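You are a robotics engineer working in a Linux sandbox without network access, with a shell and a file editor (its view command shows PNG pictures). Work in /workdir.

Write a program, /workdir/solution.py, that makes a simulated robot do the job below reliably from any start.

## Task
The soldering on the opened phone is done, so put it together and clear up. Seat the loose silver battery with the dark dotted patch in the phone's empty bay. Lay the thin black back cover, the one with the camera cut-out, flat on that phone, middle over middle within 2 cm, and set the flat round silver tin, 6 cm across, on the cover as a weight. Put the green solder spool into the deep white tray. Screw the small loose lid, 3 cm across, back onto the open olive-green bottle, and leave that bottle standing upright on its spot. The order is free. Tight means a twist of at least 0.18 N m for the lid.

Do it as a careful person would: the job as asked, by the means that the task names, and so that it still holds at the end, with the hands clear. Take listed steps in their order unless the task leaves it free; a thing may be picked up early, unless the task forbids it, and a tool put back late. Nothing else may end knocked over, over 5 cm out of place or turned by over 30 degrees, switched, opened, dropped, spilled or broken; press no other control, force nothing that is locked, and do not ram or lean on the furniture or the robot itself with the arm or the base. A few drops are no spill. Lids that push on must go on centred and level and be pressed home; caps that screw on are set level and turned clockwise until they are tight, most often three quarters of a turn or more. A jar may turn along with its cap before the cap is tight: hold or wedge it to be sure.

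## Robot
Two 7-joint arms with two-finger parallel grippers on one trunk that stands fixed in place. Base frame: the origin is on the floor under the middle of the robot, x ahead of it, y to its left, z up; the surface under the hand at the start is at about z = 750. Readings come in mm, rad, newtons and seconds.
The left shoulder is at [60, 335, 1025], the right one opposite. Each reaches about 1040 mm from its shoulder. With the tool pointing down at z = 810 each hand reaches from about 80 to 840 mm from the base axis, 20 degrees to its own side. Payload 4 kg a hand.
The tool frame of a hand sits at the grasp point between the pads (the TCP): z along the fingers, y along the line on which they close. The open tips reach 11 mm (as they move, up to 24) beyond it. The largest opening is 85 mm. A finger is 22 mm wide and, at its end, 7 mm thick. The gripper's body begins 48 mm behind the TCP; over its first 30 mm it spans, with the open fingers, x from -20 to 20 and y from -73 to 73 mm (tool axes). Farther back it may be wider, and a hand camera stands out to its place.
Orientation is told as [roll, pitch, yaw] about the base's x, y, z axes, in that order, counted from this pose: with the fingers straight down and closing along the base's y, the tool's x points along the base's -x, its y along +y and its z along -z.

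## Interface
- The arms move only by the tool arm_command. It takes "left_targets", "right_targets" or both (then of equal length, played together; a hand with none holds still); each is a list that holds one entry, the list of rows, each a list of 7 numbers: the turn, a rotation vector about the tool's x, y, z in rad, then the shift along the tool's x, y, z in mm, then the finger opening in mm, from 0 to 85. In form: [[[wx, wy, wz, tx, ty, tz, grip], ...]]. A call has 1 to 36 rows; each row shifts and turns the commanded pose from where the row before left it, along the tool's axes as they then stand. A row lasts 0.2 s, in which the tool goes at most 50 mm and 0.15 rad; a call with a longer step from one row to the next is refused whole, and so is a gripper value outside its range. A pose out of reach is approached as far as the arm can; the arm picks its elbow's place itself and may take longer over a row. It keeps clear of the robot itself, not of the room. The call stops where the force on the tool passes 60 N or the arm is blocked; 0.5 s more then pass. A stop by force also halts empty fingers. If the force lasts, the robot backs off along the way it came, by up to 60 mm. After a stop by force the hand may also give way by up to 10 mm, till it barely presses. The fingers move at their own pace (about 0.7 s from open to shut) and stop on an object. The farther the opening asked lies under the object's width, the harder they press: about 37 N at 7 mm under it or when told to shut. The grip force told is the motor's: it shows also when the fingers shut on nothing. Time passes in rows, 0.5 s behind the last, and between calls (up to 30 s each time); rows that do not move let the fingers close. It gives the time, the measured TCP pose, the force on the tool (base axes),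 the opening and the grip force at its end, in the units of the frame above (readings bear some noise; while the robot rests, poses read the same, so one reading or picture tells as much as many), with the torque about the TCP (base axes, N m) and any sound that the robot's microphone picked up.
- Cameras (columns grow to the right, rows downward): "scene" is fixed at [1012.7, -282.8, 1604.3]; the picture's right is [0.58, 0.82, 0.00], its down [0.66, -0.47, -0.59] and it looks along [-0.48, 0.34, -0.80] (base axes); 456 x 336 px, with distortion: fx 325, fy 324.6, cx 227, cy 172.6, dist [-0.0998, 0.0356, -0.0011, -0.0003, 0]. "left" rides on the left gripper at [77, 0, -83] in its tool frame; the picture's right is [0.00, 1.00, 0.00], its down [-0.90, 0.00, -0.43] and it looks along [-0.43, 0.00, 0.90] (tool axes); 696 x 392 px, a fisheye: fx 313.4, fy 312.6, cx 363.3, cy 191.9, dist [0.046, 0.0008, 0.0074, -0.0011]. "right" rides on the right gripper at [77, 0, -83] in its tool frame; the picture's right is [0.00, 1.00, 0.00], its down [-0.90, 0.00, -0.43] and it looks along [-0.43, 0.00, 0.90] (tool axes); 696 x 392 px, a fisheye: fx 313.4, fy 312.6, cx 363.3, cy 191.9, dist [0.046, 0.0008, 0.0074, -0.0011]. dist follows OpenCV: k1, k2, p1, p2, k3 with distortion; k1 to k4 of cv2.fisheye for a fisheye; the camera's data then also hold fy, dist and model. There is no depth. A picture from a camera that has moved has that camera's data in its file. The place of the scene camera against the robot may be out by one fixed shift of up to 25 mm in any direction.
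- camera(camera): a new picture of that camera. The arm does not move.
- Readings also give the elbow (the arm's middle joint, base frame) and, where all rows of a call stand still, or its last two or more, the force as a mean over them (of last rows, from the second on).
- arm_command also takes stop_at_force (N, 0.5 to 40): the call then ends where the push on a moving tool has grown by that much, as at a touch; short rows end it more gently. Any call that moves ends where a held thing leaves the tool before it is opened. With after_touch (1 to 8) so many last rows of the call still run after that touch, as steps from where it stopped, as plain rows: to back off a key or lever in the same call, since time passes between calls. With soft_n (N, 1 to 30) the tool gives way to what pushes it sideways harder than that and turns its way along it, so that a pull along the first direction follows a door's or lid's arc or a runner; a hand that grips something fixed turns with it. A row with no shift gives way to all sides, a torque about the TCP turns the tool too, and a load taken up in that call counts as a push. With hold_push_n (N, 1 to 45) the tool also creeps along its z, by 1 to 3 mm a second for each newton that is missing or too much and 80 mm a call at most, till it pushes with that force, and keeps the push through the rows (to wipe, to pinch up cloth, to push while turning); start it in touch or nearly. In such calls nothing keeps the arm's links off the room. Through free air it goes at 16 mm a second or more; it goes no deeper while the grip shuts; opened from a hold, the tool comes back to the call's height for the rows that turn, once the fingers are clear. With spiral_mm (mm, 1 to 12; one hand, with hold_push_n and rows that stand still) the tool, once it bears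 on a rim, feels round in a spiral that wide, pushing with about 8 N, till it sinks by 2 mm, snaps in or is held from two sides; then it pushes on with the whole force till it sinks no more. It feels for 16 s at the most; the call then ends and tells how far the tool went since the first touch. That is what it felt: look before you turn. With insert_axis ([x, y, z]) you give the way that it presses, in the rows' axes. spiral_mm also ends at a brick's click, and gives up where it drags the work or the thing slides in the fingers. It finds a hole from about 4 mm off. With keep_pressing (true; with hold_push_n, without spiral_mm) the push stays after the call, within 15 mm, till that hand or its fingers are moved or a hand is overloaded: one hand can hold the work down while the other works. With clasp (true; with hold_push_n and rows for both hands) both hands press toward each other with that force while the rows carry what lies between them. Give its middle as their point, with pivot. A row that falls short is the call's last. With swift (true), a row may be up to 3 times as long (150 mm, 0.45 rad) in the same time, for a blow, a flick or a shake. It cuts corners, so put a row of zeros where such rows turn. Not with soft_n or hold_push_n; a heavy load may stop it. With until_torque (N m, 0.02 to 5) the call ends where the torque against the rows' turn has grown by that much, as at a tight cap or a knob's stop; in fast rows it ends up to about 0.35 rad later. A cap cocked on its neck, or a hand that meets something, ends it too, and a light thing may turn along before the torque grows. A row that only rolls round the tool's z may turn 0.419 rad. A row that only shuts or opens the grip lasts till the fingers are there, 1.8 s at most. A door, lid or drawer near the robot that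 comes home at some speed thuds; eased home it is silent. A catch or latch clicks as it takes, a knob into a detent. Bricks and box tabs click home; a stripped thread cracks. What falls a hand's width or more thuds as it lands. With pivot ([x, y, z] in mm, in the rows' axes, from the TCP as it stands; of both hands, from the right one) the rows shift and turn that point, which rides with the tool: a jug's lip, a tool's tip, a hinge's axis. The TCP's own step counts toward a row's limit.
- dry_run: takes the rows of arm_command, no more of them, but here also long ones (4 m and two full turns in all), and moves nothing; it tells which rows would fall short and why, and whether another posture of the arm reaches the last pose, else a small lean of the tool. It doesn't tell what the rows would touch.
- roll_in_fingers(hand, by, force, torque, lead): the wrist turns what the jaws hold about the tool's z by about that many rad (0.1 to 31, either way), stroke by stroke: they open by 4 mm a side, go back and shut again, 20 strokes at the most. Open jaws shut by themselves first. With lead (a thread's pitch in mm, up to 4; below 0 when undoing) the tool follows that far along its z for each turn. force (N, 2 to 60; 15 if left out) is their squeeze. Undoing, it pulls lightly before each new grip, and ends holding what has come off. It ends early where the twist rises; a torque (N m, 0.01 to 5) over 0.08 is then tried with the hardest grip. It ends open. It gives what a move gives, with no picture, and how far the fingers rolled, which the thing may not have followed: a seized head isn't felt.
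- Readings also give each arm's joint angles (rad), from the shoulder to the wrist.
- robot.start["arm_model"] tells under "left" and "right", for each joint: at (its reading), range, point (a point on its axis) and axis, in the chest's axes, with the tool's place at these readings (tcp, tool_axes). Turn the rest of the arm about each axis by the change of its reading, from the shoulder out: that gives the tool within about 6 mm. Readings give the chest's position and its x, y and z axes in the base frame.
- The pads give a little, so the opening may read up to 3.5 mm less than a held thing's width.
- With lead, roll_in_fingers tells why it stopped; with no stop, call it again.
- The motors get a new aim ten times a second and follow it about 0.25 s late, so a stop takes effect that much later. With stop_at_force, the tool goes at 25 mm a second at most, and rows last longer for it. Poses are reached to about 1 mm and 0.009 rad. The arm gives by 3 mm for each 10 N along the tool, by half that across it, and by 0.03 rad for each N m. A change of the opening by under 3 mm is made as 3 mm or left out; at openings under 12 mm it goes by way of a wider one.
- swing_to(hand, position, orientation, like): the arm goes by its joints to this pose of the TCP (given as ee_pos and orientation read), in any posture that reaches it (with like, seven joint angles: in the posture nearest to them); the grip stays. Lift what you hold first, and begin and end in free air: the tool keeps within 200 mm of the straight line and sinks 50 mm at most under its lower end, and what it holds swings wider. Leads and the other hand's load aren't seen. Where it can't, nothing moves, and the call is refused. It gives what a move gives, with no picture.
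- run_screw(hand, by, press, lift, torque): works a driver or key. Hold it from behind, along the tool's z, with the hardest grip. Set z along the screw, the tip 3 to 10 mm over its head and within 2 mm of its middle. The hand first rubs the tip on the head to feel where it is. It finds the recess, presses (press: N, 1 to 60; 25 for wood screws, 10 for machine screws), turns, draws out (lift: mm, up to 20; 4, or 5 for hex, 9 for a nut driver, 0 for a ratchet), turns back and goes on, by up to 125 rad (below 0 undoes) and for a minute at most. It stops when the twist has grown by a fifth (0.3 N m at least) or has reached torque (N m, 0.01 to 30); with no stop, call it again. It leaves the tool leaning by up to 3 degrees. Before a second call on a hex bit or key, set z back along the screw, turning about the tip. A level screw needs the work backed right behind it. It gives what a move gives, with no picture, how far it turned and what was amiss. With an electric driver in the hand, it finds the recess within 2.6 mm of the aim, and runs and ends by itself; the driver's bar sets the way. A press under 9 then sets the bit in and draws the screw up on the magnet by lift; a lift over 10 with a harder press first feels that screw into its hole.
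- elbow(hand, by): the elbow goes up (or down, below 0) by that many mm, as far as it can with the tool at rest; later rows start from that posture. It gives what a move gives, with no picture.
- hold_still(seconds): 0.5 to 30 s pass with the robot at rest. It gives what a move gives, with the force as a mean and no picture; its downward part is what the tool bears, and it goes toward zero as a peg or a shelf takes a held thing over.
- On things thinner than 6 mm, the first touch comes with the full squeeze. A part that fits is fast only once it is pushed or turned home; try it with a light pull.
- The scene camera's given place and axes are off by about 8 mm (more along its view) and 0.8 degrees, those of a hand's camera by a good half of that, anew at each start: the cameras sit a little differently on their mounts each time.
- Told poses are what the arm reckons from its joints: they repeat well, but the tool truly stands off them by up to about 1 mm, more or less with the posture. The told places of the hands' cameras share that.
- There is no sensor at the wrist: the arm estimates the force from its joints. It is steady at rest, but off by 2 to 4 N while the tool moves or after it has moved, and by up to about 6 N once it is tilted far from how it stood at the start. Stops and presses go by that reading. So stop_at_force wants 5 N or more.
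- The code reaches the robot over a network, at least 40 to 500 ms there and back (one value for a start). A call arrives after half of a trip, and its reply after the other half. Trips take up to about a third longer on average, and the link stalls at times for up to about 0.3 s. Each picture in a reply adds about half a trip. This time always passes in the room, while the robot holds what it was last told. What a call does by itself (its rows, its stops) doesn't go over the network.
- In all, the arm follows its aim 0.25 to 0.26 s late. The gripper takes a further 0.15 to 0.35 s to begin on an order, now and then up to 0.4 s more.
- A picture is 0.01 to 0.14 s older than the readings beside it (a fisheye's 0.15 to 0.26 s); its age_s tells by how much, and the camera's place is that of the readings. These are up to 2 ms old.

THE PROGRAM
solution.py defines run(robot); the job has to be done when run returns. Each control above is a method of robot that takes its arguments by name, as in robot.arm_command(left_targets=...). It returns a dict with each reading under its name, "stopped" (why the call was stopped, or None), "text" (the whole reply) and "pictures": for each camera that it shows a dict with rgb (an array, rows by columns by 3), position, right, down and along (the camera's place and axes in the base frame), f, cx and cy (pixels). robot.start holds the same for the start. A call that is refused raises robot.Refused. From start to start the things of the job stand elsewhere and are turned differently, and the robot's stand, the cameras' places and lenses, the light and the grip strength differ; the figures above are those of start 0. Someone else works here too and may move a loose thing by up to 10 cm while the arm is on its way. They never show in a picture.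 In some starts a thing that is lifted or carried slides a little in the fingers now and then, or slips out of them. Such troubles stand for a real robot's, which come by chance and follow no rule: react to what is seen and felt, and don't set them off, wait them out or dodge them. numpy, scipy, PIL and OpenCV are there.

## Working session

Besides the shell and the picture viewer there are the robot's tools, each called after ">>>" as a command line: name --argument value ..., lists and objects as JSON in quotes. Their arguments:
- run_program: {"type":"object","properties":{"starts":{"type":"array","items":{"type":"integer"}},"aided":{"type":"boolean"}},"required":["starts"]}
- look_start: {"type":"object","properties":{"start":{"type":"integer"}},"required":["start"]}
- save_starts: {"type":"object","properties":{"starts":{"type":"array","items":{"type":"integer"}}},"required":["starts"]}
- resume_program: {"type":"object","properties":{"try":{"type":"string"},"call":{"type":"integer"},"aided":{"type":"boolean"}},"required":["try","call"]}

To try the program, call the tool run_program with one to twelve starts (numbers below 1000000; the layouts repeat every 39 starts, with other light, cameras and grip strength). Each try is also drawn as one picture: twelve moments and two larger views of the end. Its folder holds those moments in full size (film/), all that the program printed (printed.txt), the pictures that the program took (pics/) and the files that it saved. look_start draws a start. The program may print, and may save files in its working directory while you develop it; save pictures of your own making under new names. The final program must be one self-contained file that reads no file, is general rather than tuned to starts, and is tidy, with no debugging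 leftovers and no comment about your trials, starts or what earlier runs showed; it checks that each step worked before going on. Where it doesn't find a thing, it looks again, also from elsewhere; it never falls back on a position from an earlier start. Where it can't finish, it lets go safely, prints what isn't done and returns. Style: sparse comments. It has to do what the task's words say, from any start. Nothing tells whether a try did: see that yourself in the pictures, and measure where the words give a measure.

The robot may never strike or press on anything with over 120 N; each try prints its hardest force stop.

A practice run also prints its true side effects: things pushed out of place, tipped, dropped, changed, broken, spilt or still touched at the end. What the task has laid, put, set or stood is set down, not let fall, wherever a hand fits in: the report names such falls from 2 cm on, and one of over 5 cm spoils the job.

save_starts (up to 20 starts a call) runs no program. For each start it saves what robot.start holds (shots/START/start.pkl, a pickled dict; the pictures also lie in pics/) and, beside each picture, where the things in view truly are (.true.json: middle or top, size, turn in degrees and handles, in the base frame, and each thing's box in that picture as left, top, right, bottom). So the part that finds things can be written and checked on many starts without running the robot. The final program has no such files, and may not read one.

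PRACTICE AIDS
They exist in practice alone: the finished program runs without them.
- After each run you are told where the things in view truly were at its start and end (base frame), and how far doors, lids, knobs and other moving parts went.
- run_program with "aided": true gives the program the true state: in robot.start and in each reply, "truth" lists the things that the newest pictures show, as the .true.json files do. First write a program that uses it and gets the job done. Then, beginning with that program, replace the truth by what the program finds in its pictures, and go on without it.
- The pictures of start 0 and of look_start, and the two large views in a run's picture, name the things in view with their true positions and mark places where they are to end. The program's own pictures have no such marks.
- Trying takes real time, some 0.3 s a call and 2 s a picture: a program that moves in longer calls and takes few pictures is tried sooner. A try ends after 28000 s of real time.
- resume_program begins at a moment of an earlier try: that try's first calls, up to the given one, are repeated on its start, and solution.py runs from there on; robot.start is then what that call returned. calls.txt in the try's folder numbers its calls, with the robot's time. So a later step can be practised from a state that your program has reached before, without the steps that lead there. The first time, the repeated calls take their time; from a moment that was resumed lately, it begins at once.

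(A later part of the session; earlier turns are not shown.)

```bash
cd /workdir; sed -n 288,300p src/e_job.py; ls runs | tail -12; cat runs/028_start22/printed.txt; grep -n "" runs/028_start22/trace.txt | sed -n 1,110p | cut -c1-200
```

```text
        self.hold = Hold(shape, thing.yaw - heading, tilt, arm.pos[2] - thing.z)
        self.check_hold()
        self.homes.setdefault(shape.name, thing)

    def carry(self, xy, heading):
        arm, bottom = self.left, TABLE + GRASPS[self.hold.shape.name].lift
        level = bottom + self.hold.shape.height + self.hold.depth
        arm.go(at(arm.pos, level), step=15)
        self.check_hold()
        arm.go(*self.route(at(xy, level), heading, bottom), angles=(heading, self.hold.tilt), step=30, pause=True)
        self.check_hold()

    def look_past(self):
027_start14
027_start15
027_start6
027_start7
028_start15
028_start16
028_start17
028_start18
028_start19
028_start20
028_start21
028_start22
stow_spool: the spool does not stand in the tray
stow_spool: the spool does not stand in the tray
stow_spool: the spool does not stand in the tray
stow_spool: the spool does not stand in the tray
stow_spool: the spool does not stand in the tray
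stow_spool: the spool does not stand in the tray
Not done: spool into the tray
t 617.1
1:===== prepare
2:1 t1 r go<prepare [505.7, -140.8, 1055.3] F [-0.5, 0.6, 1.6] g 30.4 q    
3:2 t9 r swing<park_right<prepare [730.1, -189.8, 1239.9] F [2.7, 2.1, -0.2] g 30.4 q [0.2, 0.2, -0.0, 1.5, -0.0, 0.3, 0.0]   
4:3 t12 l swing<prepare [533.8, 240.2, 999.2] F [-0.9, 0.8, 1.3] g 85.2 q [0.0, 0.6, -0.1, 1.2, -0.1, 1.5, 2.4]   
5:4 t14 l go<fly<survey [534.1, 239.7, 938.7] F [-0.1, 1.3, 1.7] g 85.2 q    
6:5   pic ['survey', 'prepare']
7:6 t18 l go<fly<survey [453.8, -14.1, 932.0] F [-0.7, 0.4, 1.6] g 85.2 q    
8:7 t19 l go<fly<survey [453.8, -14.1, 932.1] F [-0.4, 0.3, 1.6] g 85.2 q    
9:8   pic ['survey', 'prepare']
10:9 t21 l go<fly<survey [682.4, -66.2, 960.4] F [2.1, 2.0, -1.1] g 85.2 q    
11:10 t23 l go<fly<survey [682.3, -66.2, 961.5] F [2.6, 2.1, 0.2] g 85.2 q    
12:11   pic ['survey', 'prepare']
13:12 t25 l go<fly<survey [724.7, 112.8, 942.7] F [0.4, 2.2, 0.1] g 85.2 q    
14:13 t26 l go<fly<survey [724.8, 112.9, 942.0] F [2.0, 1.6, -0.2] g 85.2 q    
15:14   pic ['survey', 'prepare']
16:15 t28 l go<fly<survey [703.6, 279.5, 965.7] F [0.5, 1.3, -0.8] g 85.2 q    
17:16 t30 l go<fly<survey [703.3, 279.6, 965.0] F [1.0, 1.5, -0.5] g 85.2 q    
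18:17   pic ['survey', 'prepare']
19:18 t33 l go<fly<survey [516.7, 90.9, 935.2] F [-1.1, -0.5, 0.4] g 85.2 q    
20:19 t34 l go<fly<survey [517.1, 91.1, 934.8] F [-1.5, -0.6, 1.2] g 85.2 q    
21:20   pic ['survey', 'prepare']
22:     LOC bottle 6 0.90 [663.4  68.6] 0.0 z833.0  err [ 3.4 -1.4] 0.0 ztrue [750.0, 833.0] tilt 0 
23:     LOC tray 6 0.90 [ 759.4 -112.8] 94.3 z782.0  err [-0.6  1.2] -179.7 ztrue None tilt None 
24:     LOC spool 6 0.98 [443.6 201.6] 0.0 z778.0  err [-0.4 -0.4] 0.0 ztrue [752.0, 778.0] tilt 0 
25:     LOC phone 6 0.85 [376.  -34.8] -89.8 z759.0  err [2.  2.2] 0.2 ztrue [752.0, 760.0] tilt 0 LOW
26:     LOC battery 6 0.88 [575.6 205.2] 90.8 z756.0  err [0.6 0.2] 0.8 ztrue [752.0, 756.0] tilt 0 
27:     LOC cover 6 0.89 [500.6  53. ] -85.0 z765.5  err [0.6 0. ] 0.0 ztrue [763.0, 767.0] tilt 0 
28:     LOC tin 6 0.86 [880.3 189.2] 0.0 z764.0  err [0.3 1.2] 0.0 ztrue [750.0, 765.0] tilt 0 
29:     LOC lid 6 0.96 [359.1 100.9] 0.0 z762.5  err [-0.9  0.9] 0.0 ztrue [752.0, 763.0] tilt 0 
30:===== stow_spool
31:21 t54 l go<fly<visit [427.3, 229.5, 896.1] F [1.5, 2.2, -0.5] g 68.3 q    
32:22 t56 l go<fly<visit [426.8, 229.8, 840.7] F [1.0, 0.6, -0.5] g 68.3 q    
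33:23   pic ['visit', 'pick']
34:     LOC spool 1 0.99 [443.4 202.7] 0.0 z778.0  err [-0.6  0.7] 0.0 ztrue [752.0, 778.0] tilt 0 
35:24 t58 l go<pick<stow_spool [443.5, 202.4, 806.5] F [1.7, 3.4, -0.5] g 68.3 q    
36:25 t62 l touch<pick<stow_spool [443.3, 202.4, 771.5] F [0.6, 1.6, 1.1] g 68.3 q  stopped in row 15 (left hand): the force on the tool changed by as muc  
37:26 t62 l go<pick<stow_spool [443.2, 202.6, 778.1] F [2.1, 1.8, 0.5] g 68.3 q    
38:27 t64 l set_grip<pick<stow_spool [443.5, 202.7, 778.4] F [2.8, 1.5, 1.3] g 48.8 q    
39:28 t66 l go<carry<stow_spool [443.5, 202.7, 840.7] F [0.5, 2.8, -1.2] g 48.8 q    
40:29 t70 l go<carry<stow_spool [694.6, -85.8, 839.9] F [1.0, 2.3, -1.9] g 48.8 q    
41:30   pic ['look_past', 'stow_spool']
42:     LOC tray 1 0.81 [ 755.6 -112. ] 94.3 z782.0  err [-4.4  2. ] -179.7 ztrue [750.0, 782.0] tilt 0 LOW
43:31 t72 l go<carry<stow_spool [694.6, -85.7, 840.0] F [0.9, 2.3, -1.8] g 48.8 q    
44:32 t74 l go<carry<stow_spool [756.2, -111.8, 840.0] F [-0.7, 2.1, -1.1] g 48.8 q    
45:33 t75 l go<set_down<stow_spool [756.3, -111.9, 809.2] F [0.2, 0.7, 0.0] g 48.8 q    
46:34 t77 l touch<set_down<stow_spool [756.6, -112.3, 792.4] F [1.3, 1.7, 1.0] g 48.8 q  stopped in row 8 (left hand): the force on the tool changed by as much  
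47:35 t78 l go<touch<set_down [756.7, -112.0, 796.6] F [0.3, 2.1, -0.9] g 48.8 q    
48:36 t80 l touch<set_down<stow_spool [756.4, -111.4, 792.3] F [1.6, 1.6, 0.7] g 48.8 q  stopped in row 5 (left hand): the force on the tool changed by as much  
49:37 t82 l set_grip<set_down<stow_spool [755.6, -111.0, 792.6] F [0.6, 3.0, -0.4] g 58.8 q    
50:38 t83 l go<draw_back<set_down [723.8, -97.7, 854.3] F [0.1, 0.6, -0.6] g 58.8 q    
51:39 t84 l go<draw_back<set_down [722.7, -97.7, 854.5] F [0.3, 1.1, -0.7] g 68.9 q    
52:40   pic ['check_place', 'stow_spool']
53:     LOC tray 1 0.91 [ 755.4 -116.8] 94.3 z782.0  err [-4.6 -2.8] -179.7 ztrue [750.0, 782.0] tilt 0 
54:41   pic ['check_place', 'stow_spool']
55:     LOC spool 1 0.99 [ 753.7 -110.7] 0.0 z791.9  err [-1.3  0.3] 0.0 ztrue [754.0, 780.0] tilt 0 
56:!!!!! let_go the spool does not stand in the tray
57:42 t87 l set_grip<let_go<let_go [722.7, -97.7, 854.4] F [0.2, 1.1, -0.6] g 79.6 q    
58:43 t89 l go<draw_back<let_go [690.3, -85.0, 915.6] F [0.1, 2.5, -0.3] g 79.6 q    
59:44 t91 l go<draw_back<let_go [689.1, -85.0, 915.4] F [0.5, 0.4, -1.2] g 85.2 q    
60:45 t93 l go<fly<visit [724.9, -92.7, 894.5] F [1.0, 2.9, -0.3] g 68.3 q    
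61:46 t94 l go<fly<visit [724.7, -93.3, 854.3] F [1.0, 2.2, -1.1] g 68.3 q    
62:47   pic ['visit', 'pick']
63:     LOC spool 1 0.99 [ 753.7 -110.5] 0.0 z791.9  err [-1.3  0.5] 0.0 ztrue [754.0, 780.0] tilt 0 
64:48 t96 l go<pick<stow_spool [752.6, -110.2, 819.0] F [0.2, 1.5, -1.6] g 68.3 q    
65:49 t101 l touch<pick<stow_spool [753.2, -110.4, 773.8] F [-0.2, 2.1, 3.8] g 68.3 q    
66:50 t104 l touch<pick<stow_spool [753.6, -110.8, 773.9] F [0.7, 1.5, 0.8] g 68.3 q  stopped in row 8 (left hand): the force on the tool changed by as much  
67:51 t104 l go<touch<pick [753.0, -109.7, 776.9] F [2.2, 2.6, -0.8] g 68.3 q    
68:52 t106 l touch<pick<stow_spool [752.7, -110.4, 774.0] F [0.9, 2.3, 0.5] g 68.3 q  stopped in row 6 (left hand): the force on the tool changed by as much  
69:53 t108 l go<pick<stow_spool [753.9, -109.4, 788.7] F [0.9, 2.3, 0.9] g 68.3 q    
70:54 t109 l set_grip<pick<stow_spool [754.0, -109.7, 789.5] F [0.6, 1.5, -0.2] g 49.6 q    
71:55 t111 l go<carry<stow_spool [754.7, -109.2, 837.0] F [0.9, 1.9, -1.0] g 49.6 q    
72:56 t113 l go<carry<stow_spool [691.6, -89.3, 837.5] F [1.4, 1.6, -1.1] g 49.6 q    
73:57   pic ['look_past', 'stow_spool']
74:     LOC tray 1 0.82 [ 757.4 -113.2] 94.2 z782.0  err [-4.6  1.8] -179.8 ztrue [750.0, 782.0] tilt 0 
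75:58 t115 l go<carry<stow_spool [692.3, -88.6, 837.5] F [0.9, 2.1, -0.2] g 49.6 q    
76:59 t117 l go<carry<stow_spool [758.0, -113.1, 837.0] F [0.1, 1.7, -1.0] g 49.6 q    
77:60 t118 l go<set_down<stow_spool [757.7, -113.0, 805.8] F [-0.1, 3.2, -0.9] g 49.6 q    
78:61 t120 l touch<set_down<stow_spool [758.4, -113.8, 789.8] F [0.2, 2.2, -0.9] g 49.6 q  stopped in row 8 (left hand): the force on the tool changed by as much  
79:62 t121 l go<touch<set_down [758.1, -113.0, 793.7] F [0.8, 1.8, -2.2] g 49.6 q    
80:63 t123 l touch<set_down<stow_spool [757.6, -112.8, 789.7] F [0.9, 1.9, 0.5] g 49.6 q  stopped in row 3 (left hand): the force on the tool changed by as much  
81:64 t124 l set_grip<set_down<stow_spool [757.7, -112.7, 789.6] F [1.1, 1.9, 0.2] g 58.5 q    
82:65 t126 l go<draw_back<set_down [727.2, -100.1, 850.5] F [0.2, 1.9, 0.5] g 58.5 q    
83:66 t127 l go<draw_back<set_down [726.7, -100.1, 850.1] F [0.1, 2.6, -0.4] g 68.3 q    
84:67   pic ['check_place', 'stow_spool']
85:     LOC tray 1 0.89 [ 757.2 -117.8] 94.3 z782.0  err [-4.8 -2.8] -179.7 ztrue [750.0, 782.0] tilt 0 
86:68   pic ['check_place', 'stow_spool']
87:     LOC spool 1 0.99 [ 759.4 -114.3] 0.0 z792.1  err [-1.6  0.7] 0.0 ztrue [754.0, 780.0] tilt 0 
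88:!!!!! let_go the spool does not stand in the tray
89:69 t130 l set_grip<let_go<let_go [726.8, -100.2, 850.2] F [0.2, 2.5, -0.3] g 78.4 q    
90:70 t132 l go<draw_back<let_go [695.5, -87.2, 911.8] F [-0.2, 1.6, -1.6] g 78.4 q    
91:71 t133 l go<draw_back<let_go [694.4, -87.4, 911.0] F [0.5, 1.9, -0.1] g 85.2 q    
92:72 t134 l go<fly<visit [731.2, -95.6, 894.3] F [1.2, 1.6, 0.6] g 68.3 q    
93:73 t136 l go<fly<visit [731.0, -96.3, 854.5] F [1.3, 2.3, 0.1] g 68.3 q    
94:74   pic ['visit', 'pick']
95:     LOC spool 1 0.99 [ 759.4 -114.5] 0.0 z792.1  err [-1.6  0.5] 0.0 ztrue [754.0, 780.0] tilt 0 
96:75 t138 l go<pick<stow_spool [758.7, -114.1, 820.2] F [0.7, 2.6, -0.5] g 68.3 q    
97:76 t143 l touch<pick<stow_spool [759.2, -114.7, 773.9] F [0.7, 2.8, 2.6] g 68.3 q    
98:77 t145 l touch<pick<stow_spool [759.7, -115.2, 774.0] F [0.3, 2.7, 2.0] g 68.3 q  stopped in row 7 (left hand): the force on the tool changed by as much  
99:78 t146 l go<touch<pick [759.2, -114.2, 777.6] F [0.8, 2.3, 0.0] g 68.3 q    
100:79 t148 l touch<pick<stow_spool [759.2, -114.6, 774.0] F [0.4, 2.5, 1.1] g 68.3 q  stopped in row 6 (left hand): the force on the tool changed by as much  
101:80 t149 l go<pick<stow_spool [759.2, -113.9, 789.9] F [0.6, 2.1, 0.3] g 68.3 q    
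102:81 t151 l set_grip<pick<stow_spool [759.4, -113.7, 790.3] F [0.8, 2.2, 0.5] g 49.1 q    
103:82 t152 l go<carry<stow_spool [759.2, -112.6, 838.1] F [0.3, 2.0, -1.1] g 49.1 q    
104:83 t154 l go<carry<stow_spool [692.8, -88.9, 839.0] F [0.3, 2.5, -0.5] g 49.1 q    
105:84   pic ['look_past', 'stow_spool']
106:     LOC tray 1 0.82 [ 758.6 -114.2] 94.2 z782.0  err [-4.4  1.8] -179.8 ztrue [750.0, 782.0] tilt 0 
107:85 t156 l go<carry<stow_spool [692.9, -87.2, 838.5] F [0.5, 1.7, -0.6] g 49.1 q    
108:86 t158 l go<carry<stow_spool [758.2, -113.8, 837.9] F [0.5, 2.2, -1.9] g 49.1 q    
109:87 t159 l go<set_down<stow_spool [757.9, -113.5, 807.1] F [0.3, 1.8, -1.6] g 49.1 q    
110:88 t162 l touch<set_down<stow_spool [758.0, -113.5, 790.3] F [1.3, 1.5, 1.5] g 49.1 q  stopped in row 8 (left hand): the force on the tool changed by as much  
```

```bash
cd /workdir; cat pv.py; cat slide.py; ls runs/028_start16 runs/028_start16/film; cat runs/028_start16/printed.txt
```

```text
import sys,pickle
from ds import *
def run_views(d):
    L=pickle.load(open(f'runs/{d}/log.pkl','rb')); m,w=pickle.load(open(f'runs/{d}/cal.pkl','rb')); rd={}; out={}
    for i,(n,k,r) in enumerate(L):
        rd={**rd,**{a:b for a,b in r.items() if a.startswith(('left_','right_'))}}
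        if n=='camera' and k['camera']=='left':
            v=View(r['pictures']['left'],rd['left_finger_gap'],m,w); v.rd=rd; v.truth=r.get('truth',[]); out[i]=v
    return out
if __name__=='__main__':
    ims=[]
    for a in sys.argv[1:]:
        d,ids=a.split(':'); V=run_views(d)
        for i in ids.split(','): ims.append(u8(V[int(i)].image*200))
    sheet(ims,2,'v/a.png')
import sys,pickle,glob,numpy as np
from scipy.spatial.transform import Rotation as Ro
W={'phone battery':65,'back cover':74,'lid':31.5,'alcohol pad tin':60,'solder spool':50,'flux bottle':51.5}
for d in sys.argv[1:]:
    L=pickle.load(open(d+'/log.pkl','rb')); rd={}; cur=None; out=[]
    for i,(n,k,r) in enumerate(L):
        rd.update({a:b for a,b in r.items() if a.startswith('left_')})
        if n=='camera': continue
        p=np.array(rd['left_ee_pos']); R=Ro.from_euler('xyz',rd['left_orientation']).as_matrix()@np.diag([-1,1,-1])
        held=None
        if rd['left_gripper_force']>5:
            for t in r.get('truth',[]):
                if t['name'] in W and abs(rd['left_finger_gap']-W[t['name']])<3 and np.linalg.norm(t['centre']-p)<45: held=t
        if held:
            rel=R.T@(held['centre']-p)
            if cur is None or cur[0]!=held['name']: cur=[held['name'],i,rel,held.get('tilt')]
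            elif np.linalg.norm(rel-cur[2])>2 or abs(held.get('tilt',0)-cur[3])>2:
                out.append(f"{cur[0]}@{i} {np.round(cur[2]).tolist()}->{np.round(rel).tolist()} tilt {cur[3]}->{held.get('tilt')}"); cur[2:]=rel,held.get('tilt')
        elif rd['left_gripper_force']<5: cur=None
        if 'left the tool' in (r.get('stopped') or ''): out.append(f"SLIP {cur and cur[0]}@{i}(grip@{cur and cur[1]})")
    print(d,'; '.join(out))
runs/028_start16:
cal.pkl
calls.txt
film
film.png
log.pkl
pics
printed.txt
solution.py
trace.txt

runs/028_start16/film:
00_0s.png
01_27s.png
02_65s.png
03_91s.png
04_116s.png
05_151s.png
06_188s.png
07_238s.png
08_296s.png
09_368s.png
10_455s.png
11_543s.png
lay_cover: the left arm did not get there (stopped in row 7 (left hand): the held thing left the tool; the commanded pose is now the measured one)
lay_cover: something is in the way beside the cover
lay_cover: something is in the way beside the cover
lay_cover: something is in the way beside the cover
lay_cover: something is in the way beside the cover
lay_cover: something is in the way beside the cover
close_bottle: the left arm did not get there (stopped in row 6 (left hand): the held thing left the tool; the commanded pose is now the measured one)
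close_bottle: something is in the way beside the lid
close_bottle: something is in the way beside the lid
close_bottle: something is in the way beside the lid
close_bottle: something is in the way beside the lid
close_bottle: something is in the way beside the lid
Not done: cover onto the phone; tin onto the cover; lid tight on the bottle
t 542.9
```

```bash
cd /workdir; grep -n "=====\|!!!!!\|SET\|LOC" runs/028_start16/trace.txt | cut -c1-170 | sed -n 10,140p
```

```text
30:===== stow_spool
34:     LOC spool 1 0.99 [510.7 190.7] 0.0 z778.0  err [ 0.7 -0.3] 0.0 ztrue [752.0, 778.0] tilt 0 
42:     LOC tray 1 0.90 [ 726.4 -183. ] 90.3 z782.0  err [-2.6  0. ] -179.7 ztrue [750.0, 782.0] tilt 0 
51:     LOC tray 1 0.93 [ 726.4 -183.6] 90.0 z782.0  err [-2.6 -0.6] -180.0 ztrue [750.0, 782.0] tilt 0 
53:     LOC spool 1 0.99 [ 726.2 -184.1] 0.0 z780.0  err [ 1.2 -0.1] 0.0 ztrue [754.0, 780.0] tilt 0 
54:===== seat_battery
59:     LOC phone 1 0.98 [424.6 -36.4] -89.8 z759.0  err [ 0.6 -0.4] 0.2 ztrue [752.0, 760.0] tilt 0 
60:     LOC phone 1 0.98 [424.6 -36.4] -89.7 z759.0  err [ 0.6 -0.4] 0.3 ztrue [752.0, 760.0] tilt 0 
65:     LOC battery 1 0.96 [613.8 217. ] -116.0 z756.0  err [0.8 0. ] -0.0 ztrue [752.0, 756.0] tilt 0 
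73:     LOC battery 1 0.97 [425.9 -56.4] -90.4 z799.9  err [ 0.9 -0.4] -0.4 ztrue [795.0, 800.0] tilt 0 
80:     LOC phone 1 0.97 [424.8 -36.4] -89.7 z759.0  err [0.8 0.6] 0.3 ztrue [752.0, 760.0] tilt 0 
81:     LOC battery 1 0.99 [425.1 -54.9] -88.9 z759.0  err [1.1 0.1] 0.1 ztrue [755.0, 759.0] tilt 0 
91:     LOC phone 1 0.97 [425.2 -36.6] -89.7 z759.0  err [1.2 0.4] 0.3 ztrue [752.0, 760.0] tilt 0 
92:     LOC battery 1 0.99 [424.7 -55.5] -89.4 z759.0  err [ 1.7 -0.5] 0.6 ztrue [755.0, 759.0] tilt 0 
93:===== lay_cover
98:     LOC cover 1 0.92 [550.8  52.4] -85.1 z765.5  err [ 0.8 -1.6] -0.1 ztrue [763.0, 767.0] tilt 0 
105:!!!!! let_go the left arm did not get there (stopped in row 7 (left hand): the held thing left the tool; the commanded pose is now the measured one)
116:     LOC cover 2 0.83 [453.8 -13.6] -86.2 z753.5  err [1.8 0.4] -0.2 ztrue [759.0, 768.0] tilt 4 
117:     SET cover 2 0.92 [453.1 -14. ] -86.5 z761.0 [-0. -4.] err [ 1.1 -0. ] -0.5 ztrue [759.0, 768.0] tilt 4 
118:     LOC cover 2 0.92 [453.4 -14.2] -86.5 z761.5  err [ 1.4 -0.2] -0.5 ztrue [759.0, 768.0] tilt 4 
119:     SET cover 2 0.92 [453.1 -14. ] -86.5 z761.1 [-0. -4.] err [1.1 0. ] -0.5 ztrue [759.0, 768.0] tilt 4 
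120:     LOC cover 2 0.76 [451.8 -13.4] -86.8 z769.5  err [-0.2  0.6] -0.8 ztrue [759.0, 768.0] tilt 4 
121:     SET cover 2 0.92 [453.2 -14. ] -86.5 z761.0 [-0. -4.] err [1.2 0. ] -0.5 ztrue [759.0, 768.0] tilt 4 
125:     LOC cover 1 0.94 [453.3 -14.4] -86.5 z761.0  err [ 1.3 -0.4] -0.5 ztrue [759.0, 768.0] tilt 4 
139:     LOC cover 2 0.83 [453.1 -14. ] -86.2 z753.5  err [ 1.1 -0. ] -0.2 ztrue [759.0, 768.0] tilt 4 
140:     SET cover 2 0.92 [453.3 -13.8] -86.4 z760.8 [-0. -4.] err [1.3 0.2] -0.4 ztrue [759.0, 768.0] tilt 4 
141:     LOC cover 2 0.91 [453.7 -14. ] -86.5 z761.5  err [ 1.7 -0. ] -0.5 ztrue [759.0, 768.0] tilt 4 
142:     SET cover 2 0.92 [453.3 -13.8] -86.4 z760.9 [-0. -4.] err [1.3 0.2] -0.4 ztrue [759.0, 768.0] tilt 4 
143:     LOC cover 2 0.74 [452.9 -12.6] -86.4 z769.5  err [0.9 1.4] -0.4 ztrue [759.0, 768.0] tilt 4 LOW
144:     SET cover 2 0.92 [453.3 -13.8] -86.4 z760.9 [-0. -4.] err [1.3 0.2] -0.4 ztrue [759.0, 768.0] tilt 4 
145:!!!!! let_go something is in the way beside the cover
150:     LOC cover 1 0.94 [453.1 -14.4] -86.4 z760.9  err [ 1.1 -0.4] -0.4 ztrue [759.0, 768.0] tilt 4 
164:     LOC cover 2 0.83 [453.3 -14. ] -86.0 z753.5  err [1.3 0. ] -0.0 ztrue [759.0, 768.0] tilt 4 
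165:     SET cover 2 0.92 [453.3 -13.8] -86.4 z760.9 [ 0. -4.] err [1.3 0.2] -0.4 ztrue [759.0, 768.0] tilt 4 
166:     LOC cover 2 0.91 [453.7 -14. ] -86.4 z761.5  err [1.7 0. ] -0.4 ztrue [759.0, 768.0] tilt 4 
167:     SET cover 2 0.92 [453.3 -13.8] -86.4 z760.9 [-0. -4.] err [1.3 0.2] -0.4 ztrue [759.0, 768.0] tilt 4 
168:     LOC cover 2 0.76 [452.9 -12.6] -86.4 z769.5  err [0.9 1.4] -0.4 ztrue [759.0, 768.0] tilt 4 
169:     SET cover 2 0.92 [453.3 -13.8] -86.4 z760.9 [ 0. -4.] err [1.3 0.2] -0.4 ztrue [759.0, 768.0] tilt 4 
170:!!!!! let_go something is in the way beside the cover
175:     LOC cover 1 0.94 [453.3 -14.2] -86.4 z760.9  err [ 1.3 -0.2] -0.4 ztrue [759.0, 768.0] tilt 4 
189:     LOC cover 2 0.82 [453.3 -14.2] -86.0 z753.5  err [ 1.3 -0.2] -0.0 ztrue [759.0, 768.0] tilt 4 
190:     SET cover 2 0.92 [453.3 -14. ] -86.3 z761.1 [-0. -4.] err [1.3 0. ] -0.3 ztrue [759.0, 768.0] tilt 4 
191:     LOC cover 2 0.91 [453.7 -14.2] -86.4 z761.5  err [ 1.7 -0.2] -0.4 ztrue [759.0, 768.0] tilt 4 
192:     SET cover 2 0.92 [453.3 -14. ] -86.3 z761.1 [-0. -4.] err [1.3 0. ] -0.3 ztrue [759.0, 768.0] tilt 4 
193:     LOC cover 2 0.76 [452.9 -12.8] -86.3 z769.5  err [0.9 1.2] -0.3 ztrue [759.0, 768.0] tilt 4 
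194:     SET cover 2 0.92 [453.3 -14. ] -86.3 z761.1 [-0. -4.] err [1.3 0. ] -0.3 ztrue [759.0, 768.0] tilt 4 
195:!!!!! let_go something is in the way beside the cover
200:     LOC cover 1 0.92 [453.3 -13.6] -86.5 z761.1  err [1.3 0.4] -0.5 ztrue [759.0, 768.0] tilt 4 
214:     LOC cover 2 0.84 [453.3 -14. ] -86.0 z753.5  err [1.3 0. ] -0.0 ztrue [759.0, 768.0] tilt 4 
215:     SET cover 2 0.92 [453.3 -13.5] -86.3 z761.1 [-1. -4.] err [1.3 0.5] -0.3 ztrue [759.0, 768.0] tilt 4 
216:     LOC cover 2 0.91 [453.7 -14. ] -86.5 z761.5  err [1.7 0. ] -0.5 ztrue [759.0, 768.0] tilt 4 
217:     SET cover 2 0.92 [453.3 -13.6] -86.3 z761.1 [-1. -4.] err [1.3 0.4] -0.3 ztrue [759.0, 768.0] tilt 4 
218:     LOC cover 2 0.76 [453.1 -12.6] -86.5 z769.5  err [1.1 1.4] -0.5 ztrue [759.0, 768.0] tilt 4 
219:     SET cover 2 0.92 [453.2 -13.6] -86.3 z761.1 [-1. -4.] err [1.2 0.4] -0.3 ztrue [759.0, 768.0] tilt 4 
220:!!!!! let_go something is in the way beside the cover
225:     LOC cover 1 0.95 [453.2 -14.4] -86.5 z761.1  err [ 1.2 -0.4] -0.5 ztrue [759.0, 768.0] tilt 4 
239:     LOC cover 2 0.83 [453.2 -14.4] -86.3 z753.5  err [ 1.2 -0.4] -0.3 ztrue [759.0, 768.0] tilt 4 
240:     SET cover 2 0.92 [453.2 -14. ] -86.4 z761.1 [-0. -4.] err [1.2 0. ] -0.4 ztrue [759.0, 768.0] tilt 4 
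241:     LOC cover 2 0.91 [453.6 -14.2] -86.5 z761.5  err [ 1.6 -0.2] -0.5 ztrue [759.0, 768.0] tilt 4 
242:     SET cover 2 0.92 [453.2 -13.8] -86.4 z761.0 [-1. -4.] err [1.2 0.2] -0.4 ztrue [759.0, 768.0] tilt 4 
243:     LOC cover 2 0.75 [452.8 -12.8] -86.4 z769.5  err [0.8 1.2] -0.4 ztrue [759.0, 768.0] tilt 4 
244:     SET cover 2 0.92 [453.3 -14.1] -86.4 z761.1 [-0. -4.] err [ 1.3 -0.1] -0.4 ztrue [759.0, 768.0] tilt 4 
245:!!!!! let_go something is in the way beside the cover
247:===== close_bottle
257:     LOC bottle 1 0.99 [924.9 -51. ] 0.0 z833.0  err [1.9 0. ] 0.0 ztrue [750.0, 833.0] tilt 0 
259:     LOC bottle 1 0.99 [924.7 -51. ] 0.0 z833.0  err [1.7 0. ] 0.0 ztrue [750.0, 833.0] tilt 0 
262:     LOC bottle 1 0.98 [924.7 -50.8] 0.0 z833.0  err [1.7 0.2] 0.0 ztrue [750.0, 833.0] tilt 0 
265:     LOC bottle 1 0.98 [924.9 -51.4] 0.0 z833.0  err [ 1.9 -0.4] 0.0 ztrue [750.0, 833.0] tilt 0 
276:     LOC bottle 1 0.96 [701.8 228.7] 0.0 z833.0  err [ 0.8 -0.3] 0.0 ztrue [750.0, 833.0] tilt 0 
281:     LOC lid 1 0.99 [411. 100.] 0.0 z762.5  err [1. 0.] 0.0 ztrue [752.0, 763.0] tilt 0 
289:!!!!! let_go the left arm did not get there (stopped in row 6 (left hand): the held thing left the tool; the commanded pose is now the measured one)
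299:     LOC lid 2 0.87 [556.6 333.2] 0.0 z761.5  err [2.6 1.2] 0.0 ztrue [752.0, 763.0] tilt 180 LOW
300:     SET lid 2 0.91 [556.1 332. ] 0.0 z756.7  err [ 2.1 -0. ] 0.0 ztrue [752.0, 763.0] tilt 180 LOW
301:     LOC lid 2 0.71 [558.  335.1] 0.0 z769.5  err [4.  3.1] 0.0 ztrue [752.0, 763.0] tilt 180 LOW
302:     SET lid 2 0.91 [556.1 331.9] 0.0 z756.6  err [ 2.1 -0.1] 0.0 ztrue [752.0, 763.0] tilt 180 LOW
303:     LOC lid 2 0.49 [752.6 247.8] 0.0 z777.5  err [198.6 -84.2] 0.0 ztrue [752.0, 763.0] tilt 180 LOW
304:     SET lid 2 0.37 [732.  247.5] 0.0 z814.3  err [178.  -84.5] 0.0 ztrue [752.0, 763.0] tilt 180 LOW
308:     LOC bottle 1 0.97 [701.3 229. ] 0.0 z833.0  err [ 0.3 -0. ] 0.0 ztrue [750.0, 833.0] tilt 0 
313:     LOC lid 1 0.85 [553.1 332.4] 0.0 z756.6  err [-0.9  0.4] 0.0 ztrue [752.0, 763.0] tilt 180 LOW
327:     LOC lid 2 0.95 [555.4 333.2] 0.0 z761.5  err [1.4 1.2] 0.0 ztrue [752.0, 763.0] tilt 180 
328:     SET lid 2 0.97 [555.3 332.2] 0.0 z756.5  err [1.3 0.2] 0.0 ztrue [752.0, 763.0] tilt 180 
329:     LOC lid 2 0.76 [555.  335.6] 0.0 z769.5  err [1.  3.6] 0.0 ztrue [752.0, 763.0] tilt 180 LOW
330:     SET lid 2 0.97 [555.4 332.2] 0.0 z756.2  err [1.4 0.2] 0.0 ztrue [752.0, 763.0] tilt 180 
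331:     LOC lid 2 0.45 [677.8 243.3] 0.0 z777.5  err [123.8 -88.7] 0.0 ztrue [752.0, 763.0] tilt 180 LOW
332:     SET lid 2 0.53 [693.6 242.8] 0.0 z745.8  err [139.6 -89.2] 0.0 ztrue [752.0, 763.0] tilt 180 LOW
333:!!!!! let_go something is in the way beside the lid
338:     LOC bottle 1 0.98 [701.2 229.1] 0.0 z833.0  err [0.2 0.1] 0.0 ztrue [750.0, 833.0] tilt 0 
343:     LOC lid 1 0.89 [554.5 335.1] 0.0 z756.2  err [0.5 3.1] 0.0 ztrue [752.0, 763.0] tilt 180 LOW
357:     LOC lid 2 0.95 [556.  332.5] 0.0 z761.5  err [1.  0.5] 0.0 ztrue [752.0, 763.0] tilt 180 
358:     SET lid 2 0.95 [555.9 332.1] 0.0 z757.2  err [0.9 0.1] 0.0 ztrue [752.0, 763.0] tilt 180 
359:     LOC lid 2 0.83 [555.5 330.7] 0.0 z769.5  err [ 0.5 -1.3] 0.0 ztrue [752.0, 763.0] tilt 180 LOW
360:     SET lid 2 0.96 [555.8 332.2] 0.0 z757.2  err [0.8 0.2] 0.0 ztrue [752.0, 763.0] tilt 180 
361:     LOC lid 2 0.40 [673.  238.8] 0.0 z777.5  err [118.  -93.2] 0.0 ztrue [752.0, 763.0] tilt 180 LOW
362:     SET lid 2 0.09 [684.2 230. ] 0.0 z768.7  err [ 129.2 -102. ] 0.0 ztrue [752.0, 763.0] tilt 180 LOW
363:!!!!! let_go something is in the way beside the lid
368:     LOC bottle 1 0.98 [701.3 229. ] 0.0 z833.0  err [ 0.3 -0. ] 0.0 ztrue [750.0, 833.0] tilt 0 
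373:     LOC lid 1 0.80 [561.7 334.6] 0.0 z757.2  err [6.7 2.6] 0.0 ztrue [752.0, 763.0] tilt 180 LOW
387:     LOC lid 2 0.95 [555.7 333. ] 0.0 z761.5  err [0.7 2. ] 0.0 ztrue [752.0, 763.0] tilt 180 
388:     SET lid 2 0.96 [555.6 332.1] 0.0 z756.5  err [0.6 1.1] 0.0 ztrue [752.0, 763.0] tilt 180 
389:     LOC lid 2 0.76 [555.7 335.3] 0.0 z769.5  err [0.7 4.3] 0.0 ztrue [752.0, 763.0] tilt 180 LOW
390:     SET lid 2 0.96 [555.6 332. ] 0.0 z756.5  err [0.6 1. ] 0.0 ztrue [752.0, 763.0] tilt 180 
391:     LOC lid 2 0.36 [475.1 373.6] 0.0 z777.5  err [-79.9  42.6] 0.0 ztrue [752.0, 763.0] tilt 180 LOW
392:     SET lid 2 0.48 [471.5 371.3] 0.0 z767.2  err [-83.5  40.3] 0.0 ztrue [752.0, 763.0] tilt 180 LOW
393:!!!!! let_go something is in the way beside the lid
398:     LOC bottle 1 0.98 [701.4 228.8] 0.0 z833.0  err [ 0.4 -0.2] 0.0 ztrue [750.0, 833.0] tilt 0 
403:     LOC lid 1 0.77 [554.  330.7] 0.0 z756.5  err [-1.  -0.3] 0.0 ztrue [752.0, 763.0] tilt 180 LOW
417:     LOC lid 2 0.94 [556.1 332.2] 0.0 z761.5  err [1.1 1.2] 0.0 ztrue [752.0, 763.0] tilt 180 
418:     SET lid 2 0.96 [555.8 331.8] 0.0 z756.6  err [0.8 0.8] 0.0 ztrue [752.0, 763.0] tilt 180 
419:     LOC lid 2 0.72 [555.9 335. ] 0.0 z769.5  err [0.9 4. ] 0.0 ztrue [752.0, 763.0] tilt 180 LOW
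420:     SET lid 2 0.96 [555.8 331.8] 0.0 z756.5  err [0.8 0.8] 0.0 ztrue [752.0, 763.0] tilt 180 
421:     LOC lid 2 0.51 [672.6 239.7] 0.0 z777.5  err [117.6 -91.3] 0.0 ztrue [752.0, 763.0] tilt 180 LOW
422:     SET lid 2 0.16 [678.7 227.6] 0.0 z774.2  err [ 123.7 -103.4] 0.0 ztrue [752.0, 763.0] tilt 180 LOW
423:!!!!! let_go something is in the way beside the lid
428:     LOC bottle 1 0.98 [701.5 228.9] 0.0 z833.0  err [ 0.5 -0.1] 0.0 ztrue [750.0, 833.0] tilt 0 
433:     LOC lid 1 0.86 [554.7 333.3] 0.0 z756.5  err [-0.3  2.3] 0.0 ztrue [752.0, 763.0] tilt 180 LOW
447:     LOC lid 2 0.96 [556.  332.6] 0.0 z761.5  err [1.  1.6] 0.0 ztrue [752.0, 763.0] tilt 180 
448:     SET lid 2 0.97 [555.8 332.1] 0.0 z757.5  err [0.8 1.1] 0.0 ztrue [752.0, 763.0] tilt 180 
449:     LOC lid 2 0.82 [555.7 330.4] 0.0 z769.5  err [ 0.7 -0.6] 0.0 ztrue [752.0, 763.0] tilt 180 LOW
450:     SET lid 2 0.96 [555.7 332.1] 0.0 z757.5  err [0.7 1.1] 0.0 ztrue [752.0, 763.0] tilt 180 
451:     LOC lid 2 0.42 [676.9 244.2] 0.0 z777.5  err [121.9 -86.8] 0.0 ztrue [752.0, 763.0] tilt 180 LOW
452:     SET lid 2 0.11 [678.4 231.2] 0.0 z780.6  err [123.4 -99.8] 0.0 ztrue [752.0, 763.0] tilt 180 LOW
453:!!!!! let_go something is in the way beside the lid
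455:===== return_bottle
459:     LOC bottle 1 0.97 [702.3 229.1] 0.0 z833.0  err [1.3 0.1] 0.0 ztrue [750.0, 833.0] tilt 0 
461:     LOC bottle 1 0.97 [702.1 229.1] 0.0 z833.0  err [1.1 0.1] 0.0 ztrue [750.0, 833.0] tilt 0 
464:     LOC bottle 1 0.94 [702.  228.7] 0.0 z833.0  err [ 1.  -0.3] 0.0 ztrue [750.0, 833.0] tilt 0 
467:     LOC bottle 1 0.91 [702.6 229.1] 0.0 z833.0  err [1.6 0.1] 0.0 ztrue [750.0, 833.0] tilt 0 
478:     LOC bottle 1 0.99 [922.7 -49.3] 0.0 z833.3  err [ 1.7 -0.3] 0.0 ztrue [750.0, 833.0] tilt 0 
```

View /workdir/runs/028_start16/film.png

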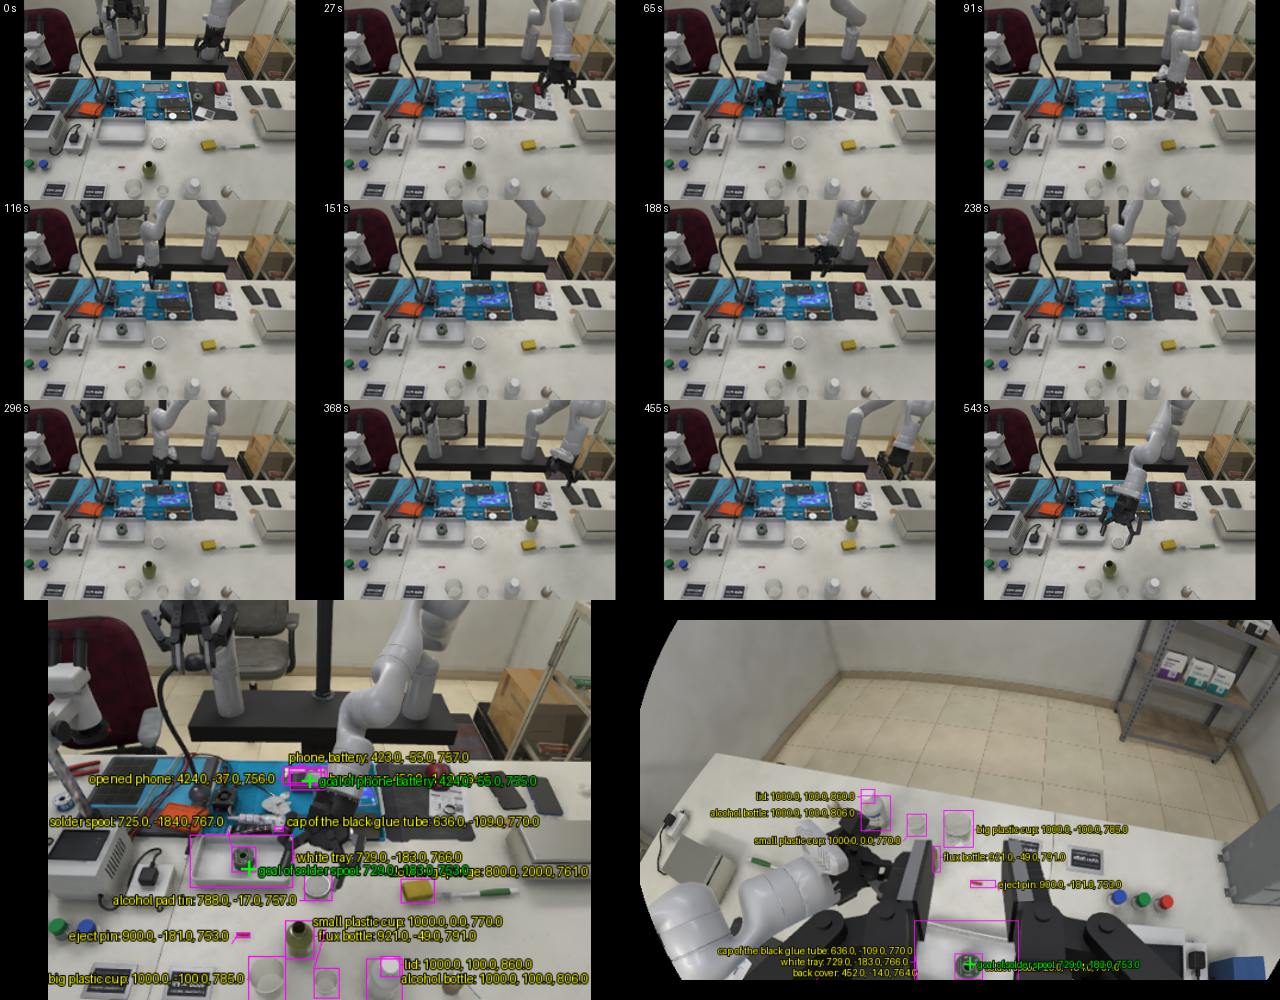

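```bash
cd /workdir; sed -n '93,145p;276,333p' runs/028_start16/trace.txt | grep -v "LOC\|SET" | cut -c1-170; python pv.py 028_start16:$(grep -A0 "pic" runs/028_start16/trace.txt | awk '$1>85 && $1<100 || $1>195 && $1<222 {printf "%s,",$1}' | sed 's/,$//')
```

```text
===== lay_cover
70 t129 l go<fly<visit [424.5, -54.9, 894.4] F [0.6, 0.6, -0.7] g 84.8 q    
71 t135 l go<fly<visit [550.9, 53.6, 895.0] F [0.5, 0.2, -0.1] g 84.8 q    
72 t137 l go<fly<visit [551.0, 53.7, 848.6] F [0.1, 1.0, 0.6] g 84.8 q    
73   pic ['visit', 'pick']
74 t138 l go<pick<lay [551.9, 52.1, 784.3] F [-0.4, -1.2, 0.9] g 84.8 q    
75 t141 l touch<pick<lay [552.4, 51.8, 772.4] F [-1.5, 0.4, 3.1] g 85.1 q  stopped in row 11 (left hand): the force on the tool changed by as muc  
76 t142 l go<pick<lay [550.0, 52.7, 775.3] F [-1.4, 1.2, 0.6] g 84.8 q    
77 t143 l set_grip<pick<lay [551.2, 52.5, 777.2] F [0.3, 0.9, 3.5] g 74.2 q    
78 t144 l go<carry<lay [550.0, 51.9, 807.6] F [0.2, 0.0, -0.2] g 74.2 q    
79 t146 l go<carry<lay [425.0, -36.5, 808.1] F [-1.0, 0.8, -0.5] g 70.1 q  stopped in row 7 (left hand): the held thing left the tool; the comman  
!!!!! let_go the left arm did not get there (stopped in row 7 (left hand): the held thing left the tool; the commanded pose is now the measured one)
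80 t147 l set_grip<let_go<let_go [424.8, -36.7, 808.1] F [-0.6, 1.5, -0.3] g 83.8 q    
81 t149 l go<draw_back<let_go [425.2, -36.6, 878.5] F [-0.7, 0.8, 0.2] g 83.8 q    
82 t150 l go<draw_back<let_go [425.4, -36.4, 878.1] F [-0.4, 1.2, 0.1] g 83.8 q    
83 t151 l go<fly<look_round [425.0, -36.4, 894.8] F [-0.5, -0.4, 0.3] g 83.8 q    
84 t155 l go<fly<look_round [333.0, -68.4, 925.8] F [0.2, 0.5, -1.2] g 83.8 q    
85 t156 l go<fly<look_round [332.7, -68.4, 925.7] F [0.5, 1.0, -1.2] g 83.8 q    
86   pic ['look_round', 'search']
87 t158 l go<fly<look_round [458.0, 54.2, 925.5] F [-0.8, 0.4, -0.1] g 83.8 q    
88 t160 l go<fly<look_round [458.5, 54.9, 925.8] F [-0.6, 0.6, -0.8] g 83.8 q    
89   pic ['look_round', 'search']
90 t168 l go<fly<visit [453.3, -15.1, 895.1] F [0.9, 0.0, 0.5] g 83.8 q    
91 t170 l go<fly<visit [452.5, -14.2, 843.2] F [0.0, 0.0, 0.5] g 83.8 q    
92   pic ['visit', 'pick']
93 t172 l go<pick<lay [452.3, -15.4, 780.6] F [0.1, 0.1, 0.7] g 83.8 q    
94 t174 l touch<pick<lay [452.8, -14.9, 773.3] F [-0.5, 0.6, 1.2] g 83.8 q  stopped in row 7 (left hand): the force on the tool changed by as much  
95 t174 l go<touch<pick [452.0, -15.1, 777.3] F [-0.7, 0.5, 0.1] g 83.8 q    
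96 t176 l touch<pick<lay [452.2, -13.8, 773.8] F [0.4, 1.8, 1.1] g 83.8 q  stopped in row 6 (left hand): the force on the tool changed by as much  
97 t178 l go<draw_back<pick [447.5, -13.4, 844.2] F [0.6, 0.5, -0.4] g 83.8 q    
98 t179 l go<draw_back<pick [447.4, -13.4, 843.7] F [0.6, 0.5, -0.4] g 83.8 q    
99 t180 l go<fly<look_round [447.5, -13.3, 894.9] F [-0.1, 0.1, -0.1] g 83.8 q    
100 t184 l go<fly<look_round [363.8, -53.4, 925.4] F [-0.1, -0.1, 0.3] g 83.8 q    
101 t185 l go<fly<look_round [364.2, -52.9, 925.6] F [-0.3, 0.5, 0.5] g 83.8 q    
102   pic ['look_round', 'search']
103 t188 l go<fly<look_round [480.5, 77.9, 924.1] F [-0.4, 0.7, 0.4] g 83.8 q    
104 t190 l go<fly<look_round [480.5, 78.0, 924.3] F [-0.4, 0.6, 0.4] g 83.8 q    
105   pic ['look_round', 'search']
!!!!! let_go something is in the way beside the cover
199 t346 l go<fly<visit [644.3, 235.3, 895.6] F [0.1, -0.2, -0.4] g 85.1 q    
200 t349 l go<fly<visit [410.2, 97.8, 895.2] F [0.6, -0.7, 0.7] g 48.3 q    
201 t351 l go<fly<visit [409.8, 98.3, 847.8] F [-0.2, 0.6, 1.3] g 48.3 q    
202   pic ['visit', 'pick']
203 t352 l go<pick<start_lid [410.5, 98.3, 790.9] F [-1.2, -0.6, 1.2] g 48.3 q    
204 t354 l touch<pick<start_lid [411.5, 97.5, 775.4] F [-1.5, 0.2, 1.5] g 48.3 q  stopped in row 9 (left hand): the force on the tool changed by as much  
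205 t355 l go<pick<start_lid [410.6, 100.5, 779.9] F [0.4, 0.5, -0.1] g 48.3 q    
206 t357 l set_grip<pick<start_lid [410.8, 100.4, 779.7] F [0.1, 0.5, 0.0] g 31.7 q    
207 t359 l go<carry<start_lid [409.6, 101.0, 826.1] F [0.6, 0.6, -0.4] g 31.7 q    
208 t361 l go<carry<start_lid [573.4, 250.4, 825.1] F [-0.4, -0.1, -0.8] g 31.7 q    
209 t363 l go<start_lid<close_bottle [597.9, 326.1, 888.9] F [0.0, -0.6, 0.1] g 0.0 q  stopped in row 6 (left hand): the held thing left the tool; the comman  
!!!!! let_go the left arm did not get there (stopped in row 6 (left hand): the held thing left the tool; the commanded pose is now the measured one)
210 t365 l set_grip<let_go<let_go [598.1, 326.0, 889.3] F [-0.1, -0.5, 0.7] g 48.3 q    
211 t366 l go<draw_back<let_go [598.4, 325.8, 960.0] F [0.5, 0.0, -0.2] g 48.3 q    
212 t368 l go<draw_back<let_go [598.4, 325.6, 960.1] F [0.4, -0.5, -0.2] g 85.1 q    
213 t371 l go<fly<look_round [555.5, 239.0, 926.0] F [0.1, -1.0, 1.0] g 85.1 q    
214 t372 l go<fly<look_round [555.6, 238.8, 925.9] F [0.1, -0.7, 1.1] g 85.1 q    
215   pic ['look_round', 'search']
216 t374 l go<fly<look_round [557.5, 414.4, 926.4] F [-0.6, -0.2, -0.4] g 85.1 q    
217 t376 l go<fly<look_round [557.6, 414.2, 926.2] F [-0.8, -0.5, -0.2] g 85.1 q    
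218   pic ['look_round', 'search']
219 t378 l go<fly<visit [665.7, 271.3, 894.3] F [0.4, 0.5, 0.3] g 50.6 q    
220 t380 l go<fly<visit [665.6, 270.4, 883.3] F [-0.2, -0.6, -0.1] g 50.6 q    
221   pic ['visit', 'over_bottle']
222 t381 l go<fly<visit [665.2, 270.1, 894.8] F [-0.5, -0.1, 0.3] g 50.6 q    
223 t383 l go<fly<visit [556.0, 333.2, 894.7] F [-0.4, -0.1, 0.4] g 47.4 q    
224 t384 l go<fly<visit [555.6, 331.5, 841.3] F [-0.6, 1.1, 0.2] g 47.4 q    
225   pic ['visit', 'pick']
226 t385 l go<pick<start_lid [552.2, 332.4, 785.8] F [-0.3, 0.0, 0.2] g 47.4 q    
227 t387 l touch<pick<start_lid [553.3, 332.3, 774.6] F [-0.9, -0.4, 2.6] g 47.4 q  stopped in row 5 (left hand): the force on the tool changed by as much  
228 t388 l go<touch<pick [552.8, 332.4, 777.9] F [-0.6, -0.7, 0.6] g 47.4 q    
229 t389 l touch<pick<start_lid [552.9, 332.4, 774.5] F [-0.6, 0.0, 1.2] g 47.4 q  stopped in row 4 (left hand): the force on the tool changed by as much  
230 t391 l go<draw_back<pick [553.2, 333.3, 844.6] F [-1.0, 0.8, 0.4] g 47.4 q    
231 t393 l go<draw_back<pick [552.8, 333.9, 844.1] F [-0.7, 1.1, 0.3] g 85.1 q    
232 t394 l go<fly<look_round [552.1, 334.4, 895.3] F [-0.9, 0.3, -0.2] g 85.1 q    
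233 t396 l go<fly<look_round [509.7, 245.3, 926.0] F [0.5, -0.2, 0.7] g 85.1 q    
234 t397 l go<fly<look_round [509.9, 245.4, 925.7] F [0.5, -0.1, 0.8] g 85.1 q    
235   pic ['look_round', 'search']
236 t400 l go<fly<look_round [511.6, 421.4, 926.1] F [-0.7, -0.7, -1.2] g 85.1 q    
237 t401 l go<fly<look_round [511.4, 421.1, 925.8] F [-0.6, -0.8, -0.7] g 85.1 q    
238   pic ['look_round', 'search']
!!!!! let_go something is in the way beside the lidTraceback (most recent call last):
  File "/workdir/pv.py", line 14, in <module>
    for i in ids.split(','): ims.append(u8(V[int(i)].image*200))
                                           ~^^^^^^^^
KeyError: 93
```

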